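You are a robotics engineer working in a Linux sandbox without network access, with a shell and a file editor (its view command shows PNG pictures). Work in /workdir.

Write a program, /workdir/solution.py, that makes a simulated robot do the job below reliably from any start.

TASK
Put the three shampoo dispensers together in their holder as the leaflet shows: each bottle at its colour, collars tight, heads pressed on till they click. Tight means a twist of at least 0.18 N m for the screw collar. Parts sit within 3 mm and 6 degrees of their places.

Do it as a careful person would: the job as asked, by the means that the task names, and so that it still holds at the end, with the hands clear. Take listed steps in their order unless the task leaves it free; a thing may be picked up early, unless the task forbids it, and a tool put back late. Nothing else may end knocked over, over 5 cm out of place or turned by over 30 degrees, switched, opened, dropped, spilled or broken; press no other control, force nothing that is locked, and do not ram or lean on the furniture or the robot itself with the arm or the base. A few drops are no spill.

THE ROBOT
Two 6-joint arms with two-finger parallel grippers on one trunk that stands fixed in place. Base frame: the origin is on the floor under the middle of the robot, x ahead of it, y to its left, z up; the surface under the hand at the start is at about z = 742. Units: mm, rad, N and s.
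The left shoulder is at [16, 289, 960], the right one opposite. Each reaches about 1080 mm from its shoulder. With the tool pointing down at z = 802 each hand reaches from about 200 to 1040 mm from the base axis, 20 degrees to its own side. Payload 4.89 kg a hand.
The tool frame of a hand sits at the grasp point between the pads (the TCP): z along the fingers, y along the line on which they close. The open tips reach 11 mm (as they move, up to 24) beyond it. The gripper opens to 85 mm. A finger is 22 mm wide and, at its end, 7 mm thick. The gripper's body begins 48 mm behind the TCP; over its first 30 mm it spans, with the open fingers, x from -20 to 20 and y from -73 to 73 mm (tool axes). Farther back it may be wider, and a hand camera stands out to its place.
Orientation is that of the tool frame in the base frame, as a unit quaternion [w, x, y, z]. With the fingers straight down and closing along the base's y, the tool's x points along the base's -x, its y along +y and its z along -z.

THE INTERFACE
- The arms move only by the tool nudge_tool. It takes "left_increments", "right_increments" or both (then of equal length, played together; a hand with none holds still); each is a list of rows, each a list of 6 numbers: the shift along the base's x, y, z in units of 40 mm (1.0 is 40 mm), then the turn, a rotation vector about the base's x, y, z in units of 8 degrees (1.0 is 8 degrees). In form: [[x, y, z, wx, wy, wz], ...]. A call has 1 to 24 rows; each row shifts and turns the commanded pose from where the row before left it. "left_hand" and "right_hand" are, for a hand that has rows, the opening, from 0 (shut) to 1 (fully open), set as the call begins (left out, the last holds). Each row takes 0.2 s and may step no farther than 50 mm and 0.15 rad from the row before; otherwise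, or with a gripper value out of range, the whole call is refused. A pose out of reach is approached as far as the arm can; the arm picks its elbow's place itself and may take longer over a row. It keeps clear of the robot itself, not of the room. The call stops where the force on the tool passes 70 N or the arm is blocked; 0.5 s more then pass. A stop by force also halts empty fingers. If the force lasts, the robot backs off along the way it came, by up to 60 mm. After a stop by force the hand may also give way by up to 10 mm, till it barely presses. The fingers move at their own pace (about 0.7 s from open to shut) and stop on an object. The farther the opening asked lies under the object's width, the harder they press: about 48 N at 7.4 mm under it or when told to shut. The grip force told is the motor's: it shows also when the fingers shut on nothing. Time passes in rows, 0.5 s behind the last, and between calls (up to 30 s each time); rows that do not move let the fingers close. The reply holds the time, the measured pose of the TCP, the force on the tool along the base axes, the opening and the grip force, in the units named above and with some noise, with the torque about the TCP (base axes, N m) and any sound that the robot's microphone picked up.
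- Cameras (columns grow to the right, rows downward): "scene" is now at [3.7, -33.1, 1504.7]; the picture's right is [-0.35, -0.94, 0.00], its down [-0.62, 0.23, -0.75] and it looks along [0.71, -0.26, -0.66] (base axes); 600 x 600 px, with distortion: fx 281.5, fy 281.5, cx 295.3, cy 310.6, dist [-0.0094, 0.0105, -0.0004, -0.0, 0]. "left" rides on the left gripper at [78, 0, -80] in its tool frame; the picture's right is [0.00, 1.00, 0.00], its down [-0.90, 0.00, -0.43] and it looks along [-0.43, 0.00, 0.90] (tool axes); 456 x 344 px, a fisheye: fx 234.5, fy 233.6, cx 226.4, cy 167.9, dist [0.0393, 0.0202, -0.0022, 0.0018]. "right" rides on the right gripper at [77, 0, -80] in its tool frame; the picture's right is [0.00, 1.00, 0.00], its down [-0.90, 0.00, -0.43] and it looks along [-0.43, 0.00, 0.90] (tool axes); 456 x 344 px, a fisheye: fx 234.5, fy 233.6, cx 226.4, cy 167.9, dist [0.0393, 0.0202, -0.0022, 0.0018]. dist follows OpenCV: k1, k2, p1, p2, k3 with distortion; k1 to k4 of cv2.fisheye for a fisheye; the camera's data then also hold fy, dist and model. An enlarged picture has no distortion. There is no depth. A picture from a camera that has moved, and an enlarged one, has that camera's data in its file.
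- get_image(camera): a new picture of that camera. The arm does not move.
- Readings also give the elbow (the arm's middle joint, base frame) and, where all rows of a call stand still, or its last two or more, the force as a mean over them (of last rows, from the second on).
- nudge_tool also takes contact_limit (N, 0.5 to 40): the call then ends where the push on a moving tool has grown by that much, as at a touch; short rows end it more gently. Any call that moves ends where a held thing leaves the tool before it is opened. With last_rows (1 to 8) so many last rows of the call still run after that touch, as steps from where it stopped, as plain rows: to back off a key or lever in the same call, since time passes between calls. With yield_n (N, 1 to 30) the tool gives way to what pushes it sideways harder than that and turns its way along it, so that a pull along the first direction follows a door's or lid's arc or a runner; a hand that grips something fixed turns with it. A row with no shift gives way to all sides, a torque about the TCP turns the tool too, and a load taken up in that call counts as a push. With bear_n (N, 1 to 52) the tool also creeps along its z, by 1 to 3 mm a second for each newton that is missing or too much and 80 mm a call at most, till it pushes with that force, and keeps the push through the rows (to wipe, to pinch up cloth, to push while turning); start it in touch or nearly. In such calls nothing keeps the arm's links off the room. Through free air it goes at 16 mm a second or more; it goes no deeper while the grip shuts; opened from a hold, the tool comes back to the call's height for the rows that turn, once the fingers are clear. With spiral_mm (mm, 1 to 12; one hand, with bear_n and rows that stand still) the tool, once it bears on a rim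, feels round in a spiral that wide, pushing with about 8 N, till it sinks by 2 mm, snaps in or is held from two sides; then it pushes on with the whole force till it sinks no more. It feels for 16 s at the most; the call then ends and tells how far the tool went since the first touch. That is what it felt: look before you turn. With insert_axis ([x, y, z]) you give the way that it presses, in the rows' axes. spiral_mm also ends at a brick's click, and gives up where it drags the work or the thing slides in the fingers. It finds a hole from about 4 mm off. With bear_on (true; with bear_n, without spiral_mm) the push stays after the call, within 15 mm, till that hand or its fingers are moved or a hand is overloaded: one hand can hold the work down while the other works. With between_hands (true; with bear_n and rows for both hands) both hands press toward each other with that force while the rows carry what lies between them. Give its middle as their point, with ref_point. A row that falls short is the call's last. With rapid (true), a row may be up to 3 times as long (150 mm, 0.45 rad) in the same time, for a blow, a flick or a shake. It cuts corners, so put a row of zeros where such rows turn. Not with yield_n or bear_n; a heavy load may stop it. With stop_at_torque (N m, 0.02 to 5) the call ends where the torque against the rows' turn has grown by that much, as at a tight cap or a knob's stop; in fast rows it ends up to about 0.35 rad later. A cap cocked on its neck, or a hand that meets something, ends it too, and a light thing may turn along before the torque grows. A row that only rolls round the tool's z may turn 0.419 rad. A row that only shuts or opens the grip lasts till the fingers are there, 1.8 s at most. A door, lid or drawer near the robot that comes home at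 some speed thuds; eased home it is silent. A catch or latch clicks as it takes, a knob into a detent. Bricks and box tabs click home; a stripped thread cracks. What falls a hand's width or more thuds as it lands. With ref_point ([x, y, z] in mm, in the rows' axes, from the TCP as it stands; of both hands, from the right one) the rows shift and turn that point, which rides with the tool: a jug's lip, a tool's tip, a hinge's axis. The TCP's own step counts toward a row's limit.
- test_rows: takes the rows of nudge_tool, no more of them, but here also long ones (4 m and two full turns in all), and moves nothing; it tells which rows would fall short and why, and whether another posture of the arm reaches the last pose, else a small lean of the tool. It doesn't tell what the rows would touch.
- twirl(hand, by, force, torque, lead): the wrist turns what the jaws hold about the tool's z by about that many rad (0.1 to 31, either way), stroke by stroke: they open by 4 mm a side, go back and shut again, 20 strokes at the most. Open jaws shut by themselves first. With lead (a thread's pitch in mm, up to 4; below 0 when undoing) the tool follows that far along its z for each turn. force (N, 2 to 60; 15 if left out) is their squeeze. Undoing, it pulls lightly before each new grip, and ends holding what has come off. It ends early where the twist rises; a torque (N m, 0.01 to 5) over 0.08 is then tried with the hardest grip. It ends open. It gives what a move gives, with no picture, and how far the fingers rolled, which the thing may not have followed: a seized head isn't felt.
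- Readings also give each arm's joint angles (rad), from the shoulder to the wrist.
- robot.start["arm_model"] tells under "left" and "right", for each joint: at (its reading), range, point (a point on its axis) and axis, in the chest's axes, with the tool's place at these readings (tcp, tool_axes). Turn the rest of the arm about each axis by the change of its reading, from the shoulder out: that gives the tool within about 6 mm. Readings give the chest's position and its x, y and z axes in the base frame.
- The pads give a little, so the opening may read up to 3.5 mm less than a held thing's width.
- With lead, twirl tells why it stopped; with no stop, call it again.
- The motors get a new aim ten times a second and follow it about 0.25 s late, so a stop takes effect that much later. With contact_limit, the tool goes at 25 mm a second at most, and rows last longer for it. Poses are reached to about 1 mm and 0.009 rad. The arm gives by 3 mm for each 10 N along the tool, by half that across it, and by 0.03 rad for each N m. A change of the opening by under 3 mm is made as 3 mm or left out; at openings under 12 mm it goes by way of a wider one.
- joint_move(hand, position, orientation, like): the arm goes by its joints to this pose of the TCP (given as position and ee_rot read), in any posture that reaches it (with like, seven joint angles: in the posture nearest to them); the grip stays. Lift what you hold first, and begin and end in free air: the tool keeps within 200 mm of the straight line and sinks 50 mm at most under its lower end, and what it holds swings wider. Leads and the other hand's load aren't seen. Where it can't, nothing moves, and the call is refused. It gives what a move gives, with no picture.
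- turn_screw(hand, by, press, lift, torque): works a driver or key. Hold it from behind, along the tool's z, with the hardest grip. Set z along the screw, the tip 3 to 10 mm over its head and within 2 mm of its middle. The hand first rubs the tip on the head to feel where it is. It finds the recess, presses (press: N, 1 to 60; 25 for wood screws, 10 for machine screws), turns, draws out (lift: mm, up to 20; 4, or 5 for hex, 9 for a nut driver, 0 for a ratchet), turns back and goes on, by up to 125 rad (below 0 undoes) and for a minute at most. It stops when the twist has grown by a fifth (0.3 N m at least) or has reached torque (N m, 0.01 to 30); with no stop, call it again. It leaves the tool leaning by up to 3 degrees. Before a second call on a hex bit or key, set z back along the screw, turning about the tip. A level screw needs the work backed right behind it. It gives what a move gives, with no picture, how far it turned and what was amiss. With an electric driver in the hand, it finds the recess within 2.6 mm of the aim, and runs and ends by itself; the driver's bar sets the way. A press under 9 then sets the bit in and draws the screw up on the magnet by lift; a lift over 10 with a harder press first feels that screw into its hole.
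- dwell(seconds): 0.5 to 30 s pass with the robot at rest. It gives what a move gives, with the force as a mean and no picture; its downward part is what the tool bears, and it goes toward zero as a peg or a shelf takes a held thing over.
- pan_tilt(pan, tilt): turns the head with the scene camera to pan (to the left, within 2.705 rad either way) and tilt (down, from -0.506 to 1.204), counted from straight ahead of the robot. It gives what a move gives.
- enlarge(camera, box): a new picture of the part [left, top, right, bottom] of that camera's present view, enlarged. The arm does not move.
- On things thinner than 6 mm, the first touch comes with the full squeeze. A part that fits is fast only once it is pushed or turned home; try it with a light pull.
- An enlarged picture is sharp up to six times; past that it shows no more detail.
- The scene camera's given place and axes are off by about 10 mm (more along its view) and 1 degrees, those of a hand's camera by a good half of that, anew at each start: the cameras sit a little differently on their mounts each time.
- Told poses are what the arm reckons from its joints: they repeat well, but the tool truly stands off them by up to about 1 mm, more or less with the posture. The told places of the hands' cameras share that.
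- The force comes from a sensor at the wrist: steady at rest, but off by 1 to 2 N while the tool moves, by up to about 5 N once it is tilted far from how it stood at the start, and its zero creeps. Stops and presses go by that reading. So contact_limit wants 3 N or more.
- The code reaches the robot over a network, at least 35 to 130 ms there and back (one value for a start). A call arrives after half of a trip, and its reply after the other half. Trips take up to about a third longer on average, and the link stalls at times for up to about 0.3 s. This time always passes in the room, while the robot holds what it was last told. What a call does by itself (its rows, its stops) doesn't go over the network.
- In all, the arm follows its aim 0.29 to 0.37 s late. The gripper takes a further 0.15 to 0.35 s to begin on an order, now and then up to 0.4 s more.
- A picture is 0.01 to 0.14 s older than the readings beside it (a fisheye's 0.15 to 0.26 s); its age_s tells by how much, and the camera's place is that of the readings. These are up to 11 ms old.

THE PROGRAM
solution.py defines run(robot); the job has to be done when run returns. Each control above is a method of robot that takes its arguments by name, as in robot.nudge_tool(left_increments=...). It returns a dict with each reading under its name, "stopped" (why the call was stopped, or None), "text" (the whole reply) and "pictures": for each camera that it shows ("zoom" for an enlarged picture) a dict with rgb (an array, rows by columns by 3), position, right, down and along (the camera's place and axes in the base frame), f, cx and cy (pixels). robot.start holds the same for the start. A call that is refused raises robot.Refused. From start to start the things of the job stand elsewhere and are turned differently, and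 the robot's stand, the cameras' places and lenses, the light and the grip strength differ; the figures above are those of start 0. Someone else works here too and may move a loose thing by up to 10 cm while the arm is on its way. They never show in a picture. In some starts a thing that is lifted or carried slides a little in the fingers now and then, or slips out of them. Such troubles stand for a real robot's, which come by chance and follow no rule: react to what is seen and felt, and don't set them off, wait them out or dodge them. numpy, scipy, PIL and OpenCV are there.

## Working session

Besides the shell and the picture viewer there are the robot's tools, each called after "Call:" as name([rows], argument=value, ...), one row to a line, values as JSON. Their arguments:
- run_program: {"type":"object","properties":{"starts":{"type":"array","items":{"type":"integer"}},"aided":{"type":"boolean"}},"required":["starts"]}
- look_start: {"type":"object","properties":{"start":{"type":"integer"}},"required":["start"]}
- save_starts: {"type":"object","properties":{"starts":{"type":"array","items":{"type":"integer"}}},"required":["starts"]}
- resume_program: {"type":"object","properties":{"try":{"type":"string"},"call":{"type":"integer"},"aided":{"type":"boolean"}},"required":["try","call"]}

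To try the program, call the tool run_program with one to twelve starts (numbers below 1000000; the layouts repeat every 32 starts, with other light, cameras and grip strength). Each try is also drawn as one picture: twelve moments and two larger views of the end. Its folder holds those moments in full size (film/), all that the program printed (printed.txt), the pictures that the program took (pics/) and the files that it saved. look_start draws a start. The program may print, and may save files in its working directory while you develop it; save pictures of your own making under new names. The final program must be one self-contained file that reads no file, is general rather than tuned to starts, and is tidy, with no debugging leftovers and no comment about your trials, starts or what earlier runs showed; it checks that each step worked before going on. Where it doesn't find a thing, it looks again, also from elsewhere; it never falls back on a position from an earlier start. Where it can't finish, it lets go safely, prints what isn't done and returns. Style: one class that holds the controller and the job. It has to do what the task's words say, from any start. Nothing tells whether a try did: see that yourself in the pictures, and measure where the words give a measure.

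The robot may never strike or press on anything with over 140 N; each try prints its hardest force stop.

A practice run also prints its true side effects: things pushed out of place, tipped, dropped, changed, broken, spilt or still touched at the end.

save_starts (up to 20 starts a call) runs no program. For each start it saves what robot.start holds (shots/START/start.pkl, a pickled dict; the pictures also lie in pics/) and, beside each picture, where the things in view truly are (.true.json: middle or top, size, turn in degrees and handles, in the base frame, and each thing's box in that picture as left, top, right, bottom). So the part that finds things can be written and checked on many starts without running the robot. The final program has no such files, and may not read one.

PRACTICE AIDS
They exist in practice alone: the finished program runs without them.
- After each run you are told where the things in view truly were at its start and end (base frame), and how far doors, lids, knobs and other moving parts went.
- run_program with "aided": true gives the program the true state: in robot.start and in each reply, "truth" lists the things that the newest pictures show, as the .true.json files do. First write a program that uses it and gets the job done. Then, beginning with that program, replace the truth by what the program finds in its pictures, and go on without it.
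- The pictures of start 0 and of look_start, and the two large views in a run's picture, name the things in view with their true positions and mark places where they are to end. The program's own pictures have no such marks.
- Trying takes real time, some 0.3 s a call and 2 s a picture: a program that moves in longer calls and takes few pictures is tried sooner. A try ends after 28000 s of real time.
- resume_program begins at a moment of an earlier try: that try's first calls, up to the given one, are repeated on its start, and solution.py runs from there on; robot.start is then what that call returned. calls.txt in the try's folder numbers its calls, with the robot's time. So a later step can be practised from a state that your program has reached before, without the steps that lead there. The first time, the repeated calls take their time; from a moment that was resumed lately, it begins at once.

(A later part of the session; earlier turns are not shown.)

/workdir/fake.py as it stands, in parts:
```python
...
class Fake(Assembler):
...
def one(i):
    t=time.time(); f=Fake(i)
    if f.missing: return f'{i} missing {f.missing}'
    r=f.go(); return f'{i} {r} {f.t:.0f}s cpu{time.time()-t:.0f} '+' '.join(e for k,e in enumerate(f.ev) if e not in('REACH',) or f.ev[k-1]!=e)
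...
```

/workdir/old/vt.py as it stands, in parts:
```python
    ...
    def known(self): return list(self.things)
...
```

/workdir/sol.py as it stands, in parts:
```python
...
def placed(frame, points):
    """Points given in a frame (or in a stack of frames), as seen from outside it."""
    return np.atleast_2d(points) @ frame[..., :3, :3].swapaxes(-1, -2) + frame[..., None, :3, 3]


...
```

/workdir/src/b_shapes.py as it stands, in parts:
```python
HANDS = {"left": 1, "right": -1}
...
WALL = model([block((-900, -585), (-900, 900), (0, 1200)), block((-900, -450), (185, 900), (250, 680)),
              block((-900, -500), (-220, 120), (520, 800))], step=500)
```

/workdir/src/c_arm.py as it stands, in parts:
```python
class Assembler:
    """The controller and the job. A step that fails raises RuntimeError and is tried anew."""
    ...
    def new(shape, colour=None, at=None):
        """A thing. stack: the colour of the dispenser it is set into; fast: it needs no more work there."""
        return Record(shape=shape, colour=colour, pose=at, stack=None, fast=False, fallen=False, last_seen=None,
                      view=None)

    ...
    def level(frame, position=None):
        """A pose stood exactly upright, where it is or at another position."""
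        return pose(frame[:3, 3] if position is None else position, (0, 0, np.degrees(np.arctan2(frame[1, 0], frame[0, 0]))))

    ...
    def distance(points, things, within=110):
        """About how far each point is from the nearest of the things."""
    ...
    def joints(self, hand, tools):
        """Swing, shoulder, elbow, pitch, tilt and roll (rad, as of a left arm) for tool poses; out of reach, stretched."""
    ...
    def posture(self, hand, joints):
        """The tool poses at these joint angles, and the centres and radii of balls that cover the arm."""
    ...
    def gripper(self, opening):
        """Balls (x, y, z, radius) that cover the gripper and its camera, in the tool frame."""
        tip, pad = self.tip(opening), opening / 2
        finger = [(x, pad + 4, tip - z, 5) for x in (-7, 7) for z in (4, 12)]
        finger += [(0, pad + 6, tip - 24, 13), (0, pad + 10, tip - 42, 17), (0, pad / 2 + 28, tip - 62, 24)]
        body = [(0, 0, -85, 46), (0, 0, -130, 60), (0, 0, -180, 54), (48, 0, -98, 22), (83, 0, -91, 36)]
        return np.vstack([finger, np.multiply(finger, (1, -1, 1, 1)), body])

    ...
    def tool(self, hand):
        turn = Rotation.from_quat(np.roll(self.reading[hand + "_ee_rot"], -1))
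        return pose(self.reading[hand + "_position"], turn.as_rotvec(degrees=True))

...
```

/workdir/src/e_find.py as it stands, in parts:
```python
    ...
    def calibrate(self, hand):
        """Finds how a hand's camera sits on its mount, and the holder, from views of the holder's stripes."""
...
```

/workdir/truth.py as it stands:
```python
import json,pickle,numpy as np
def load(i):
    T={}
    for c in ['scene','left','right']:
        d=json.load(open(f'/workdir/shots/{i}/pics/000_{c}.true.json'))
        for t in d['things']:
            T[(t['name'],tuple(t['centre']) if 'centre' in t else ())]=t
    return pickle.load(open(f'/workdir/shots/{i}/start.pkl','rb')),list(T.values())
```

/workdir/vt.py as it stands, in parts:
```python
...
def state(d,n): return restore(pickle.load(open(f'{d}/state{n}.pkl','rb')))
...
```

```bash
cd /workdir; W=260 ./lg 18 1 30 50; for s in 2 17 27; do echo == $s; W=200 ./lg 18 $s 0 60 'fit\|detect' | head -24; done
```

```text
 30 52 ~ r 6 [56.2 56.7 49.5 -16.2 16.1 -0] _hand=85 p [844.6 48.3 994.3] F [0.8 -0 0.6] T [-0.03, 0.14, 0.0] w 85.2 g 0.1 
 31 52 detect holder [31] .98 .68 .54 .50 [892.9 107.8 744.9] yaw 109.3 tilt 0.3 ERR [-10.1 1.8 -9.1] true yaw 109.0 tilt 0
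 31 52 fit holder 1 [31] 0.98 share 1.00 moved [-0 -0 0.1] [-0 0 -0] [892.9 107.8 745] yaw 109.3 tilt 0.4 ERR [-10.1 1.8 -9] true yaw 109.0 tilt 0
 32 54 ~ r 7 [-21.1 36.2 0.5 0.1 0.1 -30.2] _hand=85 p [823.5 84.5 994.6] F [-0.5 -0.3 0] T [0.09, -0.09, 0.02] w 85.2 g 0.1 
 33 54 detect holder [33] .94 .63 .62 .47 [895.3 112.6 745.1] yaw 109.3 tilt 0.3 ERR [-7.7 6.6 -8.9] true yaw 109.0 tilt 0
 33 54 fit holder 1 [33] 0.94 share 1.00 moved [-0 -0 0] [-0 0 -0] [895.2 112.6 745.2] yaw 109.3 tilt 0.3 ERR [-7.8 6.6 -8.8] true yaw 109.0 tilt 0
 34 56 ~ r 6 [-77 -20.6 -49.5 6.1 -22.4 0.5] _hand=85 p [746.5 63.3 945.7] F [-0 0 0.5] T [0.02, 0.09, 0.01] w 85.2 g 0.0 
 35 56 detect holder [35] .86 .61 .58 .53 [899 113.8 743.8] yaw 109.2 tilt 0.5 ERR [-4 7.8 -10.2] true yaw 109.0 tilt 0
 35 56 fit holder 1 [35] 0.86 share 1.00 moved [0 0 -0] [-0 0 -0] [899.1 113.8 743.8] yaw 109.2 tilt 0.5 ERR [-3.9 7.8 -10.2] true yaw 109.0 tilt 0
 36 61 ~ r 19 [157.2 -98.4 17.6 58.4 77 -78.9] _hand=85 p [903.4 -34.9 963.5] F [-0.2 -0.5 -0.2] T [0.09, 0.02, -0.03] w 85.2 g 0.0 
 37 61 detect holder [37] .96 .62 .60 .49 [912.3 116.6 754.3] yaw 109.1 tilt 0.3 ERR [9.3 10.6 0.3] true yaw 109.0 tilt 0
 37 61 fit holder 1 [37] 0.96 share 1.00 moved [0.1 0.1 -0.1] [0.1 -0.2 0] [912.4 116.7 754.2] yaw 109.1 tilt 0.5 ERR [9.4 10.7 0.2] true yaw 109.0 tilt 0
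 38 64 ~ r 9 [-47.3 92.3 36.4 -21.1 5.6 -43.8] _hand=85 p [857 57.8 999.3] F [0.6 -0.6 0] T [0.14, 0.13, 0.08] w 85.2 g 0.1 
 39 64 detect holder [39] .96 .64 .63 .52 [917.1 106.5 750.4] yaw 109.2 tilt 0.4 ERR [14.1 0.5 -3.6] true yaw 109.0 tilt 0
 39 64 fit holder 1 [39] 0.96 share 1.00 moved [0.1 0 -0.1] [-0 -0.3 -0] [917.2 106.6 750.3] yaw 109.2 tilt 0.6 ERR [14.2 0.6 -3.7] true yaw 109.0 tilt 0
 39 64 mount [-7.2 8.5 -3.8] [-2.9 -3.7 6.4] [903.4 105.7 754.1] yaw 108.6 tilt 0.0 ERR [0.4 -0.3 0.1] true yaw 109.0 tilt 0
 39 64 > seek [61s cpu 5]
 40 70 ~ r 24 [-324.8 103.2 55.7 -92.6 -3.3 165.2] _hand=85 p [531.3 160 1054.9] F [-0.1 0.3 -0.1] T [-0.04, -0.01, 0.0] w 85.2 g 0.0 
 41 73 ~ r 15 [-150.4 4.2 77.8 -66.8 18.2 76.4] _hand=85 p [403.3 164.7 1120.3] F [-0.5 0.4 0.1] T [-0.01, -0.04, 0.03] w 85.2 g 0.0 !! right hand out of reach, approached as far as the arm can: row 12 (row 12: the arm would meet the other arm; short by 13.0 m
 41 73 !! TROUBLE the right hand was held up on its way
 42 78 ~ r 21 [151.4 -390.1 144.4 60.6 0.7 -119] p [554.7 -225.3 1264.3] F [-0.5 -0 0.2] T [0.02, -0.04, -0.01] w 85.2 g 0.0 
 42 78 END [72s cpu 6]
== 2
 1 1 ~ l 1 [0 0 0 0 0 0] p [618.7 167.6 1104] F [-0.3 -0.6 0] T [0.06, -0.05, 0.01] w 85.2 g 0.1 
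 2 4 ~ l 7 [-64 57.8 160.7 0 0 -6.9] p [555 225.3 1264.5] F [-0.7 -0.6 -0] T [0.1, -0.07, 0.0] w 85.2 g 0.1 
 3 4 ~ r 1 [0 0 33.2 0 0 0] p [627 -453.5 1102.5] F [-0.1 0.6 -0.4] T [-0.09, -0.02, -0.01] w 85.2 g 0.0 
 4 6 ~ r 7 [-41.8 115.5 162.2 -0.1 0 -5.8] p [585.1 -338 1263.8] F [-0.4 0.3 0.3] T [0.0, 0.04, 0.0] w 85.2 g 0.0 
 4 6 > survey [4s cpu 1]
 10 11 > calibrate left [11s cpu 2]
 10 11 !! TROUBLE there is no free way for the left hand
 10 11 mount [0 0 0] [0 0 0] [780.4 -237.3 777.4] yaw 87.0 tilt 0.8 ERR [-11.6 -22.3 12.4] true yaw 87.0 tilt 0
 10 11 > calibrate left [11s cpu 2]
 10 11 !! TROUBLE there is no free way for the left hand
 10 11 mount [0 0 0] [0 0 0] [780.4 -237.3 777.4] yaw 87.0 tilt 0.8 ERR [-11.6 -22.3 12.4] true yaw 87.0 tilt 0
 10 11 > calibrate left [11s cpu 2]
 10 11 !! TROUBLE there is no free way for the left hand
 10 11 mount [0 0 0] [0 0 0] [780.4 -237.3 777.4] yaw 87.0 tilt 0.8 ERR [-11.6 -22.3 12.4] true yaw 87.0 tilt 0
 10 11 > calibrate left [11s cpu 2]
 10 11 !! TROUBLE there is no free way for the left hand
 10 11 mount [0 0 0] [0 0 0] [780.4 -237.3 777.4] yaw 87.0 tilt 0.8 ERR [-11.6 -22.3 12.4] true yaw 87.0 tilt 0
 10 11 > calibrate left [12s cpu 3]
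 10 11 !! TROUBLE there is no free way for the left hand
 10 11 mount [0 0 0] [0 0 0] [780.4 -237.3 777.4] yaw 87.0 tilt 0.8 ERR [-11.6 -22.3 12.4] true yaw 87.0 tilt 0
 10 11 > calibrate left [12s cpu 3]
 10 11 !! TROUBLE there is no free way for the left hand
 10 11 mount [0 0 0] [0 0 0] [780.4 -237.3 777.4] yaw 87.0 tilt 0.8 ERR [-11.6 -22.3 12.4] true yaw 87.0 tilt 0
 10 11 > calibrate left [12s cpu 3]
== 17
 1 2 ~ l 1 [0 0 29.1 0 0 0] p [571.3 247.5 1101.9] F [0.1 0.1 -0.5] T [-0.02, 0.04, -0.01] w 85.0 g 0.1 
 2 4 ~ l 7 [-8.2 0.7 162.8 0 0 -4.3] p [562.7 248.1 1264.6] F [-0 -0 -0.2] T [0.01, 0.03, -0.01] w 85.0 g 0.1 
 3 5 ~ r 3 [0 0 90.7 0 0 0] p [535.6 -165.9 1102.4] F [0.2 -0.7 -0.8] T [0.1, 0.02, -0.02] w 85.0 g 0.1 
 4 7 ~ r 7 [19.1 -59.5 162.3 0 0 7] p [554.9 -224.9 1264.1] F [0.5 -0.5 0.1] T [0.02, 0.11, -0.01] w 85.0 g 0.1 
 4 7 > survey [4s cpu 1]
 10 12 > calibrate left [10s cpu 1]
 11 18 ~ l 24 [241.8 -331.9 -314 18.5 -9.4 -174.6] _hand=85 p [804.8 -83.6 951.1] F [-0.2 0.1 0.6] T [-0.02, 0.0, 0.01] w 85.0 g 0.0 
 12 19 ~ l 1 [0 0 0 0 0 0] _hand=85 p [804.9 -83.4 951.2] F [-0.2 -0.1 0.7] T [0.03, 0.01, 0.01] w 85.0 g 0.1 
 13 19 !! TROUBLE there is no free way for the left hand
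 13 19 mount [0 0 0] [0 0 0] [842.7 -77.6 775.7] yaw 96.9 tilt 0.5 ERR [0.7 2.4 5.7] true yaw 97.0 tilt 0
 13 19 > calibrate left [16s cpu 2]
 14 21 ~ l 3 [13.4 5.6 -0.1 -0.2 0.3 -0] _hand=85 p [818 -77.8 950.4] F [-0.7 -0.5 0.9] T [0.08, -0.06, 0.03] w 85.0 g 0.0 
 16 24 ~ l 8 [-95.8 -69.9 35 10.2 -32.9 27.9] _hand=85 p [722.2 -147.5 986.2] F [-1 -1.7 1.6] T [0.11, 0.05, 0.13] w 85.0 g 0.1 
 17 24 !! TROUBLE there is no free way for the left hand
 17 24 mount [0 0 0] [0 0 0] [837.4 -79.5 774.4] yaw 96.7 tilt 0.5 ERR [-4.6 0.5 4.4] true yaw 97.0 tilt 0
 17 24 > calibrate left [21s cpu 3]
 17 24 !! TROUBLE there is no free way for the left hand
 17 24 mount [0 0 0] [0 0 0] [837.4 -79.5 774.4] yaw 96.7 tilt 0.5 ERR [-4.6 0.5 4.4] true yaw 97.0 tilt 0
 17 24 > calibrate left [21s cpu 3]
 17 24 !! TROUBLE there is no free way for the left hand
 17 24 mount [0 0 0] [0 0 0] [837.4 -79.5 774.4] yaw 96.7 tilt 0.5 ERR [-4.6 0.5 4.4] true yaw 97.0 tilt 0
 17 24 > calibrate left [21s cpu 3]
 17 24 !! TROUBLE there is no free way for the left hand
 17 24 mount [0 0 0] [0 0 0] [837.4 -79.5 774.4] yaw 96.7 tilt 0.5 ERR [-4.6 0.5 4.4] true yaw 97.0 tilt 0
== 27
 1 2 ~ l 1 [0 0 12.9 0 0 0] p [556.1 65.9 1102] F [0 0.5 -0.1] T [-0.08, -0.01, 0.0] w 85.0 g 0.0 
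 2 4 ~ l 8 [-1.4 159.5 162.7 -0.1 -0.1 -6.8] p [554.5 225.8 1265] F [-0.2 0.5 0.2] T [-0.02, -0.02, -0.01] w 85.0 g 0.0 
 3 5 ~ r 1 [0 0 10.9 0 0 0] p [499 -361 1101.9] F [-0.3 -0.1 -0.5] T [0.01, -0.04, -0.01] w 85.0 g 0.0 
 4 7 ~ r 7 [86.2 23 162.8 0 0 -5.7] p [585.2 -337.7 1264.8] F [-0.6 0.2 0.4] T [0.0, -0.07, -0.01] w 85.0 g 0.1 
 4 7 > survey [5s cpu 1]
 10 12 > calibrate left [10s cpu 1]
 10 12 !! TROUBLE there is no free way for the left hand
 10 12 mount [0 0 0] [0 0 0] [747.6 -297.5 768.1] yaw 64.3 tilt 1.1 ERR [10.6 -24.5 7.1] true yaw 65.0 tilt 0
 10 12 > calibrate left [11s cpu 2]
 10 12 !! TROUBLE there is no free way for the left hand
 10 12 mount [0 0 0] [0 0 0] [747.6 -297.5 768.1] yaw 64.3 tilt 1.1 ERR [10.6 -24.5 7.1] true yaw 65.0 tilt 0
 10 12 > calibrate left [11s cpu 2]
 10 12 !! TROUBLE there is no free way for the left hand
 10 12 mount [0 0 0] [0 0 0] [747.6 -297.5 768.1] yaw 64.3 tilt 1.1 ERR [10.6 -24.5 7.1] true yaw 65.0 tilt 0
 10 12 > calibrate left [11s cpu 2]
 10 12 !! TROUBLE there is no free way for the left hand
 10 12 mount [0 0 0] [0 0 0] [747.6 -297.5 768.1] yaw 64.3 tilt 1.1 ERR [10.6 -24.5 7.1] true yaw 65.0 tilt 0
 10 12 > calibrate left [11s cpu 3]
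 10 12 !! TROUBLE there is no free way for the left hand
 10 12 mount [0 0 0] [0 0 0] [747.6 -297.5 768.1] yaw 64.3 tilt 1.1 ERR [10.6 -24.5 7.1] true yaw 65.0 tilt 0
 10 12 > calibrate left [12s cpu 3]
 10 12 !! TROUBLE there is no free way for the left hand
 10 12 mount [0 0 0] [0 0 0] [747.6 -297.5 768.1] yaw 64.3 tilt 1.1 ERR [10.6 -24.5 7.1] true yaw 65.0 tilt 0
 10 12 > calibrate left [12s cpu 3]
```

```bash
cd /workdir; cat fake.py; python -c "
import cv2,numpy as np,glob
ims=[cv2.resize(cv2.imread(glob.glob(f'shots/{s}/pics/*scene.png')[0]),(450,450),interpolation=cv2.INTER_AREA) for s in (1,2,17,27,5,26)]
cv2.imwrite('v/m.png',np.vstack([np.hstack(ims[:3]),np.hstack(ims[3:])]))"
```

```text
"""planning-only simulator: perfect kinematics and vision"""
import sys,copy
from vt import *
import truth
class Fake(Assembler):
    def __init__(s,i,seed=0,verbose=False):
        st,T=truth.load(i); super().__init__(Record(start=st)); s.verbose=verbose; s.t=0; s.ev=[]; s.rng=np.random.default_rng(seed); s.chance=np.random.default_rng(seed)
        th=[t for t in map(thing,T) if t]; s.missing=[]
        s.table=[t for t in th if t.shape is HOLDER][0].pose[2,3]
        s.raise_hands()
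        for p in [s.holder,s.leaflet,*s.trays,*s.parts]:
            c=[t for t in th if t.shape is p.shape and (p.shape is not BOTTLE or t.colour==p.colour)]
            if c: p.pose=c[0].pose; th=[t for t in th if t is not c[0]]
            else: s.missing.append(p.shape.name)
        yaw=[t['yaw'] for t in T if t['name']=='dip pump'][0]; s.missing=[m for m in s.missing if m not in('tray','leaflet')]
        mean=lambda sh:np.r_[np.mean([p.pose[:2,3] for p in s.parts if p.shape is sh and p.pose is not None],0),s.table]
        for k,P in enumerate([pose(mean(BOTTLE),(0,0,yaw))@pose((-8,-22,0)),pose(mean(COLLAR),(0,0,yaw))@pose((0,5,0))]):
            c=[t for t in map(thing,T) if t and t.shape is TRAY and norm((t.pose-P)[:3,3])<100]; s.trays[k].pose=c[0].pose if c else P
        if s.leaflet.pose is None: s.leaflet.pose=s.trays[1].pose@pose((-292,272,0))
        if s.missing: return
        s.place_wall(5); s.fixtures+=[s.new(RIM,at=t.pose) for t in s.trays]+[s.new(SOCKET,at=p.pose) for p in s.parts if p.shape is PUMP]
    def call(s,control,**k):
        if control!='nudge_tool': return s.reading
        h='left' if 'left_increments' in k else 'right'; T=s.tool(h)
        for r in np.array(k[h+'_increments']):
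            lim=3 if k.get('rapid') else 1
            assert norm(r[:3])*40<=50*lim and np.radians(norm(r[3:])*8)<=.15*lim,r
            T=pose(T[:3,3]+r[:3]*40,r[3:]*8)@pose(-T[:3,3])@T; s.t+=max(.2,norm(r[:3])*40/25 if 'contact_limit' in k else 0)
            j=s.joints(h,T)[0]
            if not j[2]>.1 or abs(j[5])>3.05: s.ev.append('REACH')
        s.t+=.6
        s.reading.update({h+'_position':T[:3,3],h+'_ee_rot':np.roll(Rotation.from_matrix(T[:3,:3]).as_quat(),1),'stopped':None})
        if h+'_hand' in k:
            w=k[h+'_hand']*85; s.reading[h+'_gripper_width']=w+8 if round(w+8) in (50,27,12,36,25) else w
        if s.held: s.held.part.pose=s.tool(s.held.hand)@s.held.grip
        if s.way_out==0.01: s.clicks+=1
        return s.reading
    def confirm(s,*a): pass
    def review(s,*a): pass
    def look_in_hand(s): pass
    def glance(s,*a): pass
    def collar_gap(s,hand,c): return c.pose[2,3]-s.stacked(c.stack)[0].pose[2,3]-s.COLLAR_HOME
    def pull_tight(s,hand,c,w): return s.collar_gap(hand,c)<.3
    def twisting(s,c):
        r=super().twisting(c); s.ev.append(f'T{r[0][0]}{s.lean(r[1])}/{r[3]+r[4]}'); return r
    def lean(s,T): return round(np.degrees(np.arctan2(-T[2,0],-T[2,2])))
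    def pick(s,part,hold):
        g=s.grasps(part.shape); s.ev.append(f'{part.shape.name[0].upper()}{"lr"[hold[0]]}{s.lean(g[0][hold[1:]])}'+'n'*int(g[1][hold[1]]==27)); super().pick(part,hold)
    def stand_in(s,*a): s.ev.append('STANDIN'); return super().stand_in(*a)
    def stopover(s,*a): s.ev.append('RELAY'); return super().stopover(*a)
    def next_step(s):
        try: return super().next_step()
        except RuntimeError as e: s.ev.append(f'<{e}>'); raise
    def go(s):
        try:
            for _ in range(50):
                if not s.persist(s.next_step): s.park(); return 'ok'
            return 'LOOP'
        except RuntimeError as e: return 'FAIL'
sol.print=lambda *a:None
def one(i):
    t=time.time(); f=Fake(i)
    if f.missing: return f'{i} missing {f.missing}'
    r=f.go(); return f'{i} {r} {f.t:.0f}s cpu{time.time()-t:.0f} '+' '.join(e for k,e in enumerate(f.ev) if e not in('REACH',) or f.ev[k-1]!=e)
if __name__=='__main__':
    from multiprocessing import Pool
    with Pool(2) as p:
        for r in p.imap(one,list(map(int,sys.argv[1:])) or range(32)): print(r[:420],flush=True)
```

View /workdir/v/m.png

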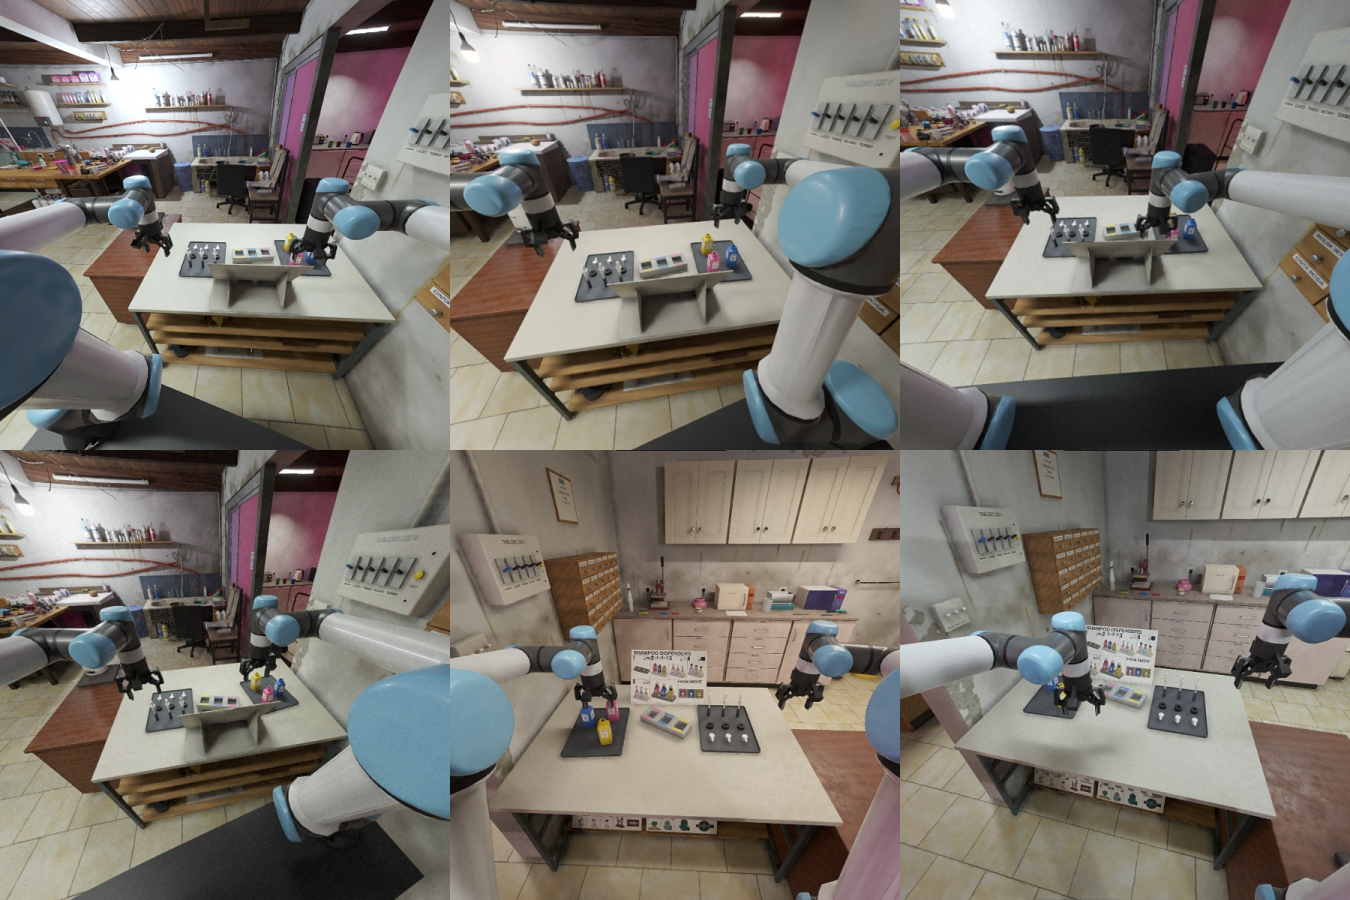

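```bash
cd /workdir; export OMP_NUM_THREADS=1 OPENBLAS_NUM_THREADS=1; cat > t.py <<'E'
from vt import *
def why(v,hand,j,opening=85):
    balls=v.gripper(opening); tools,arm,radii=v.posture(hand,j)
    c,r=np.hstack([arm,placed(tools,balls[:,:3])])[0],np.r_[radii,balls[:,3]]
    out=[]
    for t in v.known():
        g=v.distance(c,[t])-r
        if g.min()<15: out.append((getattr(t.shape,'name','wall?'),int(g.argmin()),round(g.min())))
    other=[h for h in HANDS if h!=hand][0]
    resting = placed(v.tool(other), [(0, 0, -40), (0, 0, -140), (0, 0, -240), (90, 0, -100), (100, 0, -240)])
    g=norm(c[:,None]-resting,axis=2).min(1)-85-r
    if g.min()<15: out.append(('other',int(g.argmin()),round(g.min())))
    return out
if __name__=='__main__':
  for s,n in ((2,10),(27,10),(17,17)):
    v=state(f'runs/018_start{s}',n)
    def tr(hand,goal,o=None):
        e=v.joints(hand,np.array([v.tool(hand),goal])); print(s,e)
        for k in np.linspace(0,1,11): print('  ',round(k,1),why(v,hand,e[:1]*(1-k)+e[1:]*k))
        raise RuntimeError
    v.travel=tr
    try: v.calibrate('left')
    except RuntimeError: pass
E
python t.py
```

```text
2 [[-0.12  0.1   1.15 -0.   -0.   -0.  ]
 [-0.89  1.    0.74  0.38  0.7  -2.13]]
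   0.0 []
   0.1 []
   0.2 []
   0.3 []
   0.4 []
   0.5 []
   0.6 []
   0.7 []
   0.8 [('other', 12, -14)]
   0.9 [('other', 12, -14)]
   1.0 []
27 [[-0.12  0.1   1.15  0.   -0.    0.  ]
 [-0.97  1.16  0.45  0.32  0.73 -2.04]]
   0.0 []
   0.1 []
   0.2 []
   0.3 []
   0.4 []
   0.5 []
   0.6 []
   0.7 [('other', 12, -18)]
   0.8 [('other', 12, -52)]
   0.9 [('other', 12, -14)]
   1.0 []
17 [[-0.74  0.93  0.86  0.29  0.74 -1.99]
 [-0.46  1.01  0.6   0.19  0.09 -2.69]]
   0.0 [('other', 12, -1)]
   0.1 [('other', 12, 0)]
   0.2 [('other', 12, 5)]
   0.3 [('other', 12, 14)]
   0.4 []
   0.5 []
   0.6 []
   0.7 []
   0.8 []
   0.9 []
   1.0 []
```

```bash
cd /workdir; W=200 ./lg 18 26 100 125; echo; W=200 ./lg 18 5 104 126
```

```text
 100 189 ~ r 20 [-220.4 300.1 -172.2 -87.9 -12.5 62.6] p [734.9 88.4 790.3] F [0.4 0.1 -1.8] T [-0.19, -0.1, -0.04] w 11.6 g 32.9 
 101 189 fit pump 1 [101] 0.69 share 0.68 moved [0.2 0 -0.1] [0 0 0.2] [787.3 36.2 778.7] yaw 47.9 tilt 85.2 ERR [0.3 -0.8 -0.3] true yaw 30.0 tilt 85
 101 189 fit pump 1 [101] 0.72 share 0.68 moved [0.3 -0.4 -0.9] [0.1 0.1 -0.1] [787.6 35.8 777.9] yaw 48.0 tilt 85.0 ERR [0.6 -1.2 -1.1] true yaw 30.0 tilt 85
 102 191 ~ r 3 [-0.2 0.2 0.2 0.1 0.2 -0.2] p [734.9 88.4 790.4] F [0.2 -0.1 -1.4] T [-0.17, -0.09, -0.04] w 11.6 g 33.2 
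 103 192 ~ r 2 [-0.2 0.2 -8.9 0.1 0.2 -0.2] contact_limit=6 p [734.2 88.5 781.6] F [0.4 -0.3 -1.2] T [-0.15, -0.05, -0.04] w 11.6 g 32.9 
 104 193 ~ r 2 [0.2 -0.4 1.1 0 0 0] p [734.2 88.6 782.8] F [0.1 -0.1 -1.6] T [-0.19, -0.1, -0.04] w 11.6 g 33.4 
 105 195 ~ r 3 [0 0 -21.1 0 0 0] contact_limit=6 p [734.6 88.6 762.3] F [0.1 -0.1 -0.3] T [-0.25, -0.18, -0.02] w 11.6 g 33.2 
 106 196 ~ r 1 [0 0 0 0 0 0] _hand=24 p [734.6 88.6 762.3] F [0.1 -0.1 -1] T [-0.15, -0.07, -0.04] w 24.4 g 0.2 
 107 198 ~ r 7 [-36.7 36.6 30.2 0 0 0] p [698.3 124.7 792.5] F [0.2 -0.6 -1.9] T [-0.16, -0.13, -0.01] w 24.4 g 0.0 
 108 198 fit pump 1 [108] 0.21 share 1.00 moved [0.5 0.7 -0.4] [-1.2 -1.3 2] [787.4 36.9 749.6] yaw 48.9 tilt 86.7 ERR [4.4 3.9 -0.4] true yaw -111.0 tilt 85
 108 198 !! TROUBLE a pump is not where it was
 108 198 > install [212s cpu 31]
 108 198 > hunt pump [212s cpu 31]
 108 198 > seek [212s cpu 31]
 109 201 ~ r 10 [21.1 -88 245.3 19.3 32.8 41.8] _hand=85 p [718.8 36.5 1037.2] F [-1.1 -0.4 -1.1] T [-0.01, -0.18, 0.0] w 85.2 g 0.0 
 110 201 detect pump [110] .77 .49 .44 .36 [782.6 32.2 745.4] yaw 96.6 tilt 87.2 ERR [-0.4 -0.8 -4.6] true yaw -111.0 tilt 85
 110 201 > pick pump [218s cpu 33]
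 111 209 ~ r 24 [-110.2 -355.7 212.4 37.5 15.3 -166.4] p [609.1 -318.4 1249] F [1 0.1 -0.9] T [-0.03, 0.14, -0.02] w 85.2 g 0.0 
 112 211 ~ r 4 [-23.3 -18.8 15.1 1.2 1.5 -14.4] p [585 -337.2 1264.4] F [0.3 0.2 -0.3] T [-0.05, 0.09, -0.02] w 85.2 g 0.1 
 113 216 ~ l 23 [138.8 -109.8 -471.4 -80.8 -0.7 122.4] _hand=26 p [693.7 114.9 794] F [-0.3 0.6 0.1] T [-0.11, 0.01, -0.05] w 26.0 g 0.1 
 114 216 fit pump 1 [114] 0.73 share 1.00 moved [-0.4 0.4 2.9] [1.2 1.7 0.2] [782.2 32.7 748.4] yaw 114.0 tilt 85.1 ERR [-0.8 -0.3 -1.6] true yaw -111.0 tilt 85
 115 217 ~ l 1 [6.8 -5.8 4.6 1.2 1.9 -0.1] p [700.4 109.3 798.6] F [0 0.9 -0.1] T [-0.15, 0.02, -0.09] w 26.0 g 0.1 
 116 220 ~ l 4 [28.5 -26 -32.1 0.1 -0.1 0] contact_limit=8 p [728.9 83.2 766] F [-0.5 0.7 -0.3] T [-0.15, -0.06, -0.02] w 26.0 g 0.0 
 117 222 ~ l 1 [0 0 0 0 0 0] _hand=4 p [728.9 83.2 766] F [-0.6 0.8 -0.3] T [-0.14, -0.06, -0.02] w 11.6 g 28.3 
 118 224 ~ l 7 [0 0 72 0 0 0] p [729.3 83.2 838.6] F [0.3 0.4 -0.8] T [-0.14, -0.01, -0.08] w 11.6 g 29.0 
 118 224 > put pink [237s cpu 34]
 119 230 ~ l 24 [237.4 13.6 236 95.3 -74 -129.4] p [966.2 95.7 1075.5] F [0.4 0.5 -0.5] T [-0.12, 0.05, -0.07] w 11.6 g 28.7 
 120 233 ~ l 3 [12.9 -1.5 -39.7 0 0 0] p [979.7 94.6 1034.6] F [0.3 0.6 -0.2] T [-0.1, 0.01, -0.05] w 11.6 g 29.1 
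 121 233 fit pump 1 [121] 0.70 share 0.70 moved [-0.1 -0.2 0.2] [-0.1 0.1 0] [988.3 86.8 960.1] yaw -41.7 tilt 0.2 ERR [0.3 -1.2 0.1] true yaw 128.0 tilt 0
 121 233 fit pump 1 [121] 0.74 share 0.71 moved [0.4 -0.4 -0.5] [0.2 0.5 0.3] [988.7 86.4 959.7] yaw -41.4 tilt 0.4 ERR [0.7 -1.6 -0.3] true yaw 128.0 tilt 0
 122 233 fit holder 4 [122] 0.80 share 0.28 moved [-0.1 0.6 0.2] [-0 -0 0] [951.4 14.9 760.3] yaw -116.4 tilt 0.0 ERR [-0.6 -0.1 0.3] true yaw -116.0 tilt 0
 122 233 fit bottle 1 [122] 0.78 share 0.81 moved [-0.1 0.3 -0] [0 -0 -0.1] [987.9 88.6 812.3] yaw 63.3 tilt 0.0 ERR [-0.1 -0.4 0.3] true yaw -117.0 tilt 0
 123 235 ~ l 3 [-0.4 1.6 0.2 0.1 0.1 0.2] p [978.9 96.8 1034.8] F [0.5 0.7 -0.4] T [-0.13, 0.06, -0.08] w 11.6 g 29.1 
 124 236 ~ l 2 [0.4 -0.6 -9 0.1 0 -0.3] contact_limit=6 p [979.1 96 1026.4] F [0.1 0.7 0] T [-0.12, 0.04, -0.06] w 11.6 g 29.1 
 125 237 ~ l 2 [-0.1 -0.7 -0.6 0 0 0] p [978.9 95.6 1025.5] F [0.1 0.8 -0.3] T [-0.15, 0.02, -0.06] w 11.6 g 28.8 

 104 195 detect holder [104] .28 .24 .22 .00 none
 105 197 ~ l 6 [-102 -58.5 -67.8 15 -26 -0.4] p [708.6 -73.5 940] F [0.8 2.8 2.7] T [-0.4, 0.35, -0.23] w 12.0 g 43.6 
 106 197 detect holder [106] .52 .44 .30 .19 none
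 107 204 ~ l 24 [81.4 170.4 -52.1 -115.8 22.8 132.8] p [790.4 96.6 888.1] F [-0.3 -0.4 0.8] T [0.13, -0.01, 0.03] w 12.0 g 43.6 
 108 208 ~ l 15 [31.7 100.9 51.7 -49.1 50.3 69] p [822.1 197.7 939.8] F [-0.8 -0.5 2.6] T [0.41, -0.03, 0.12] w 12.0 g 43.6 
 109 208 detect holder [109] none
 109 208 !! TROUBLE the holder was not where it had been
 109 208 > install [230s cpu 29]
 109 208 > put blue [230s cpu 29]
 110 214 ~ l 22 [36.6 -181.5 112.6 101.2 -68.9 -51.7] p [858.5 15.9 1051.8] F [1 2.2 2.4] T [-0.31, 0.37, -0.27] w 12.0 g 43.8 
 111 214 fit pump 1 [111] 0.77 share 0.82 moved [0.1 0 0] [0 0 -0] [869.7 18.3 979.9] yaw 43.3 tilt 0.3 ERR [0.7 0.3 -0.1] true yaw -51.0 tilt 0
 111 214 fit pump 1 [111] 0.77 share 0.81 moved [0.5 0.1 -0.1] [-0 0.1 -0.2] [870.2 18.4 979.8] yaw 43.1 tilt 0.2 ERR [1.2 0.4 -0.2] true yaw -51.0 tilt 0
 112 214 fit holder 4 [112] 0.86 share 0.00 moved [-0.3 0.3 -0] [-0 0 0] [869.2 19 755.4] yaw -121.8 tilt 0.0 ERR [0.2 0 -0.6] true yaw -122.0 tilt 0
 112 214 fit bottle 1 [112] 0.00 share 0.00 moved [0 0 0] [0 0 0] [869.2 19 807.4] yaw -32.1 tilt 0.0 ERR [0.2 0 -0.6] true yaw -122.0 tilt 0
 112 214 !! TROUBLE the blue dispenser does not look as it should
 112 214 > install [238s cpu 31]
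 112 214 > put pink [238s cpu 31]
 113 217 ~ l 4 [43 70.3 0.6 0.1 0.3 -0.1] p [902 86.7 1052.4] F [1.4 2.2 2.5] T [-0.3, 0.36, -0.23] w 12.0 g 43.8 
 114 217 fit pump 1 [114] 0.75 share 0.81 moved [0.1 -0 0.1] [0 0 -0.1] [912.6 89.2 980.5] yaw 43.2 tilt 0.3 ERR [0.6 0.2 -0.5] true yaw -51.0 tilt 0
 114 217 fit pump 1 [114] 0.75 share 0.81 moved [0.3 0.1 -0.1] [0 0 -0.1] [913 89.3 980.4] yaw 43.2 tilt 0.3 ERR [1 0.3 -0.6] true yaw -51.0 tilt 0
 115 217 fit holder 4 [115] 0.00 share 0.00 moved [0 0 0] [0 0 0] [869.2 19 755.4] yaw -121.8 tilt 0.0 ERR [0.2 0 -0.6] true yaw -122.0 tilt 0
 115 217 > find_holder [243s cpu 32]
 115 217 > seek [243s cpu 32]
 116 222 ~ l 17 [-32.7 0.7 -44.8 -65.5 62.8 55] p [868.9 87.4 1008.3] F [-0.7 -0.8 0.4] T [0.12, -0.03, 0.04] w 12.0 g 44.0 
 117 222 detect holder [117] .20 .18 .12 .00 none
 118 224 ~ l 7 [-47.5 110.7 -68.6 -29.8 -4.1 15] p [821.5 197.5 939.2] F [-0.9 -0.6 2.2] T [0.37, -0.03, 0.15] w 12.0 g 43.9 
 119 224 detect holder [119] none
 120 231 ~ l 24 [-54.4 -172.4 -48.6 97.4 -71.3 -139.2] p [767.1 25.3 890.4] F [0.7 1.1 0.5] T [-0.15, 0.16, -0.06] w 12.0 g 43.6 
 121 235 ~ l 15 [-58.5 -98.6 49.1 68.4 -1.3 -62.3] p [708.7 -73.6 939.6] F [1.1 2.4 2.3] T [-0.4, 0.37, -0.22] w 12.0 g 43.7 
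 122 235 detect holder [122] .55 .43 .31 .11 none
 122 235 !! TROUBLE the holder was not where it had been
 122 235 > install [268s cpu 33]
 122 235 > put pink [268s cpu 34]
 123 241 ~ l 21 [204.2 173.5 87.7 -91.8 63.8 44.9] p [912.8 99.9 1027.3] F [-0.8 -1.4 1.8] T [0.42, -0.17, 0.21] w 12.0 g 44.0 
 124 241 fit pump 1 [124] 0.74 share 0.81 moved [0 -0 0.3] [-0 -0 0.2] [912.6 88.5 955.7] yaw -61.7 tilt 0.2 ERR [-0.4 -0.5 -0.3] true yaw -156.0 tilt 0
 124 241 fit pump 1 [124] 0.75 share 0.83 moved [0 0.2 0.2] [-0.8 -0.1 0.4] [912.6 88.7 955.9] yaw -61.3 tilt 1.0 ERR [-0.4 -0.3 -0.1] true yaw -156.0 tilt 0
 125 241 fit holder 4 [125] 0.84 share 0.18 moved [-0.4 -1 0.2] [0 0 0.1] [868.8 18.1 755.7] yaw -121.7 tilt 0.0 ERR [-0.2 -0.9 -0.3] true yaw -122.0 tilt 0
 125 241 fit bottle 1 [125] 0.85 share 0.23 moved [-0 0.2 -0] [-0 0 0.4] [911.8 88.1 807.7] yaw -31.4 tilt 0.0 ERR [-0.2 -0.9 -0.3] true yaw -122.0 tilt 0
 126 244 ~ l 3 [-0.6 -0.6 -0 0.1 0.2 0] p [912.7 99.9 1027.3] F [-1.1 -1.2 2.1] T [0.46, -0.14, 0.16] w 12.0 g 43.9 
```

```bash
cd /workdir; export OMP_NUM_THREADS=1 OPENBLAS_NUM_THREADS=1; cat > t2.py <<'E'
from fake import *
for i in range(32):
    f=Fake(i); wall=f.new(WALL,at=f.level(f.leaflet.pose)); st,_=truth.load(i); g=Assembler(Record(start=st)); row=[]
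    for j in (None,(0,0,.6),(-.12,0,.6),(-.12,-.15,.8),(-.12,.1,1.15)):
        m=[]
        for h in HANDS:
            J=g.joints(h,g.tool(h)) if j is None else np.array([[*j,0,0,0]])
            _,(c,),r=f.posture(h,J); m.append((f.distance(c,[wall],400)-r).min())
        row.append(round(min(m)))
    if min(row)<80: print(i,row)
print(f.posture('left',np.array([[0,0,.6,0,0,0],[-.12,0,.6,0,0,0]]))[0][:,:3,3])
E
python t2.py
```

```text
1 [69, 62, 63, 70, 46]
2 [53, 76, 76, 58, 88]
3 [44, 41, 41, 23, 52]
4 [68, 98, 98, 85, 107]
10 [52, 48, 48, 43, 52]
12 [72, 70, 70, 66, 72]
15 [36, 27, 27, 19, 32]
17 [9, -4, -5, -14, 2]
21 [57, 61, 61, 50, 69]
22 [83, 75, 80, 81, 70]
23 [49, 58, 59, 56, 60]
24 [59, 60, 60, 54, 64]
28 [60, 56, 56, 40, 67]
[[ 381.34  286.   1466.73]
 [ 362.99  248.5  1466.73]]
```

```bash
cd /workdir; export OMP_NUM_THREADS=1 OPENBLAS_NUM_THREADS=1; cp -r src old/src_018; cat > t2.py <<'E'
from fake import *
import traceback
orig=Fake.call
def call(s,c,**k):
    n=len(s.ev); r=orig(s,c,**k)
    if 'REACH' in s.ev[n:]:
        h='left' if 'left_increments' in k else 'right'
        print([f.name for f in traceback.extract_stack()][-7:-1],s.joints(h,s.tool(h))[0],len(s.ev)-n)
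    return r
Fake.call=call
ro=Fake.route
def route(s,hand,goal,o):
    e=s.joints(hand,np.array([s.tool(hand),goal]))
    if abs(e[:,5]).max()>3 or e[:,2].min()<.15: print(e)
    return ro(s,hand,goal,o)
Fake.route=route
for i in (5,17,26): print(one(i))
E
python t2.py
```

```text
[[-0.38  0.93  0.55  0.17 -0.12 -0.62]
 [-0.31  1.21  0.    0.16 -0.13 -0.69]]
['next_step', 'next_step', 'install', 'put', 'travel', 'play'] [-0.31  1.21  0.    0.16 -0.13 -0.69] 3
5 ok 612s cpu10 Bl12 Bl12 Bl12 Pl55 Pr12 REACH Pr0 Cr-35 Tr35/60 Cr12 Tr25/150 Cr0 Tr0/330 Hl25 Hl12 Hl45
[[-0.48  0.86  0.66  0.21 -0.04 -0.18]
 [-0.41  1.2   0.    0.2  -0.05 -0.25]]
['next_step', 'next_step', 'install', 'put', 'travel', 'play'] [-0.41  1.2   0.    0.2  -0.05 -0.25] 3
['next_step', 'install', 'put', 'settle', 'line', 'play'] [-0.41  1.21  0.    0.2  -0.05 -0.25] 2
['next_step', 'install', 'put', 'shift', 'line', 'play'] [-0.41  1.08  0.55  0.2  -0.05 -0.25] 1
[[-0.55  0.89  0.69  0.43 -0.05 -0.1 ]
 [-0.48  1.21  0.06  0.43 -0.08 -0.17]]
['next_step', 'next_step', 'install', 'put', 'travel', 'play'] [-0.48  1.21  0.06  0.43 -0.08 -0.17] 4
17 ok 592s cpu11 Br0 Br-35n Br-12 Pl25 Pl12 REACH Pl25 REACH Cl25 Tl35/75 Cl12 Tl25/135 Cl-12 Tl0/330 Hl25 Hl35 Hl12
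[[-0.33  0.91  0.59  0.21 -0.   -0.  ]
 [-0.25  1.21  0.    0.21 -0.02 -0.08]]
['next_step', 'next_step', 'install', 'put', 'travel', 'play'] [-0.25  1.21  0.    0.21 -0.02 -0.08] 3
['next_step', 'install', 'put', 'settle', 'line', 'play'] [-0.25  1.22  0.    0.21 -0.02 -0.08] 2
26 ok 750s cpu14 Bl25 Bl25 Bl25 STANDIN RELAY Pr25 Pr55 Pr-35 Pr12 REACH Cr-35 Tr45/105 Cr45 Tr45/30 Cr12 Tr45/150 Hr35 Hr25 Hl35
```

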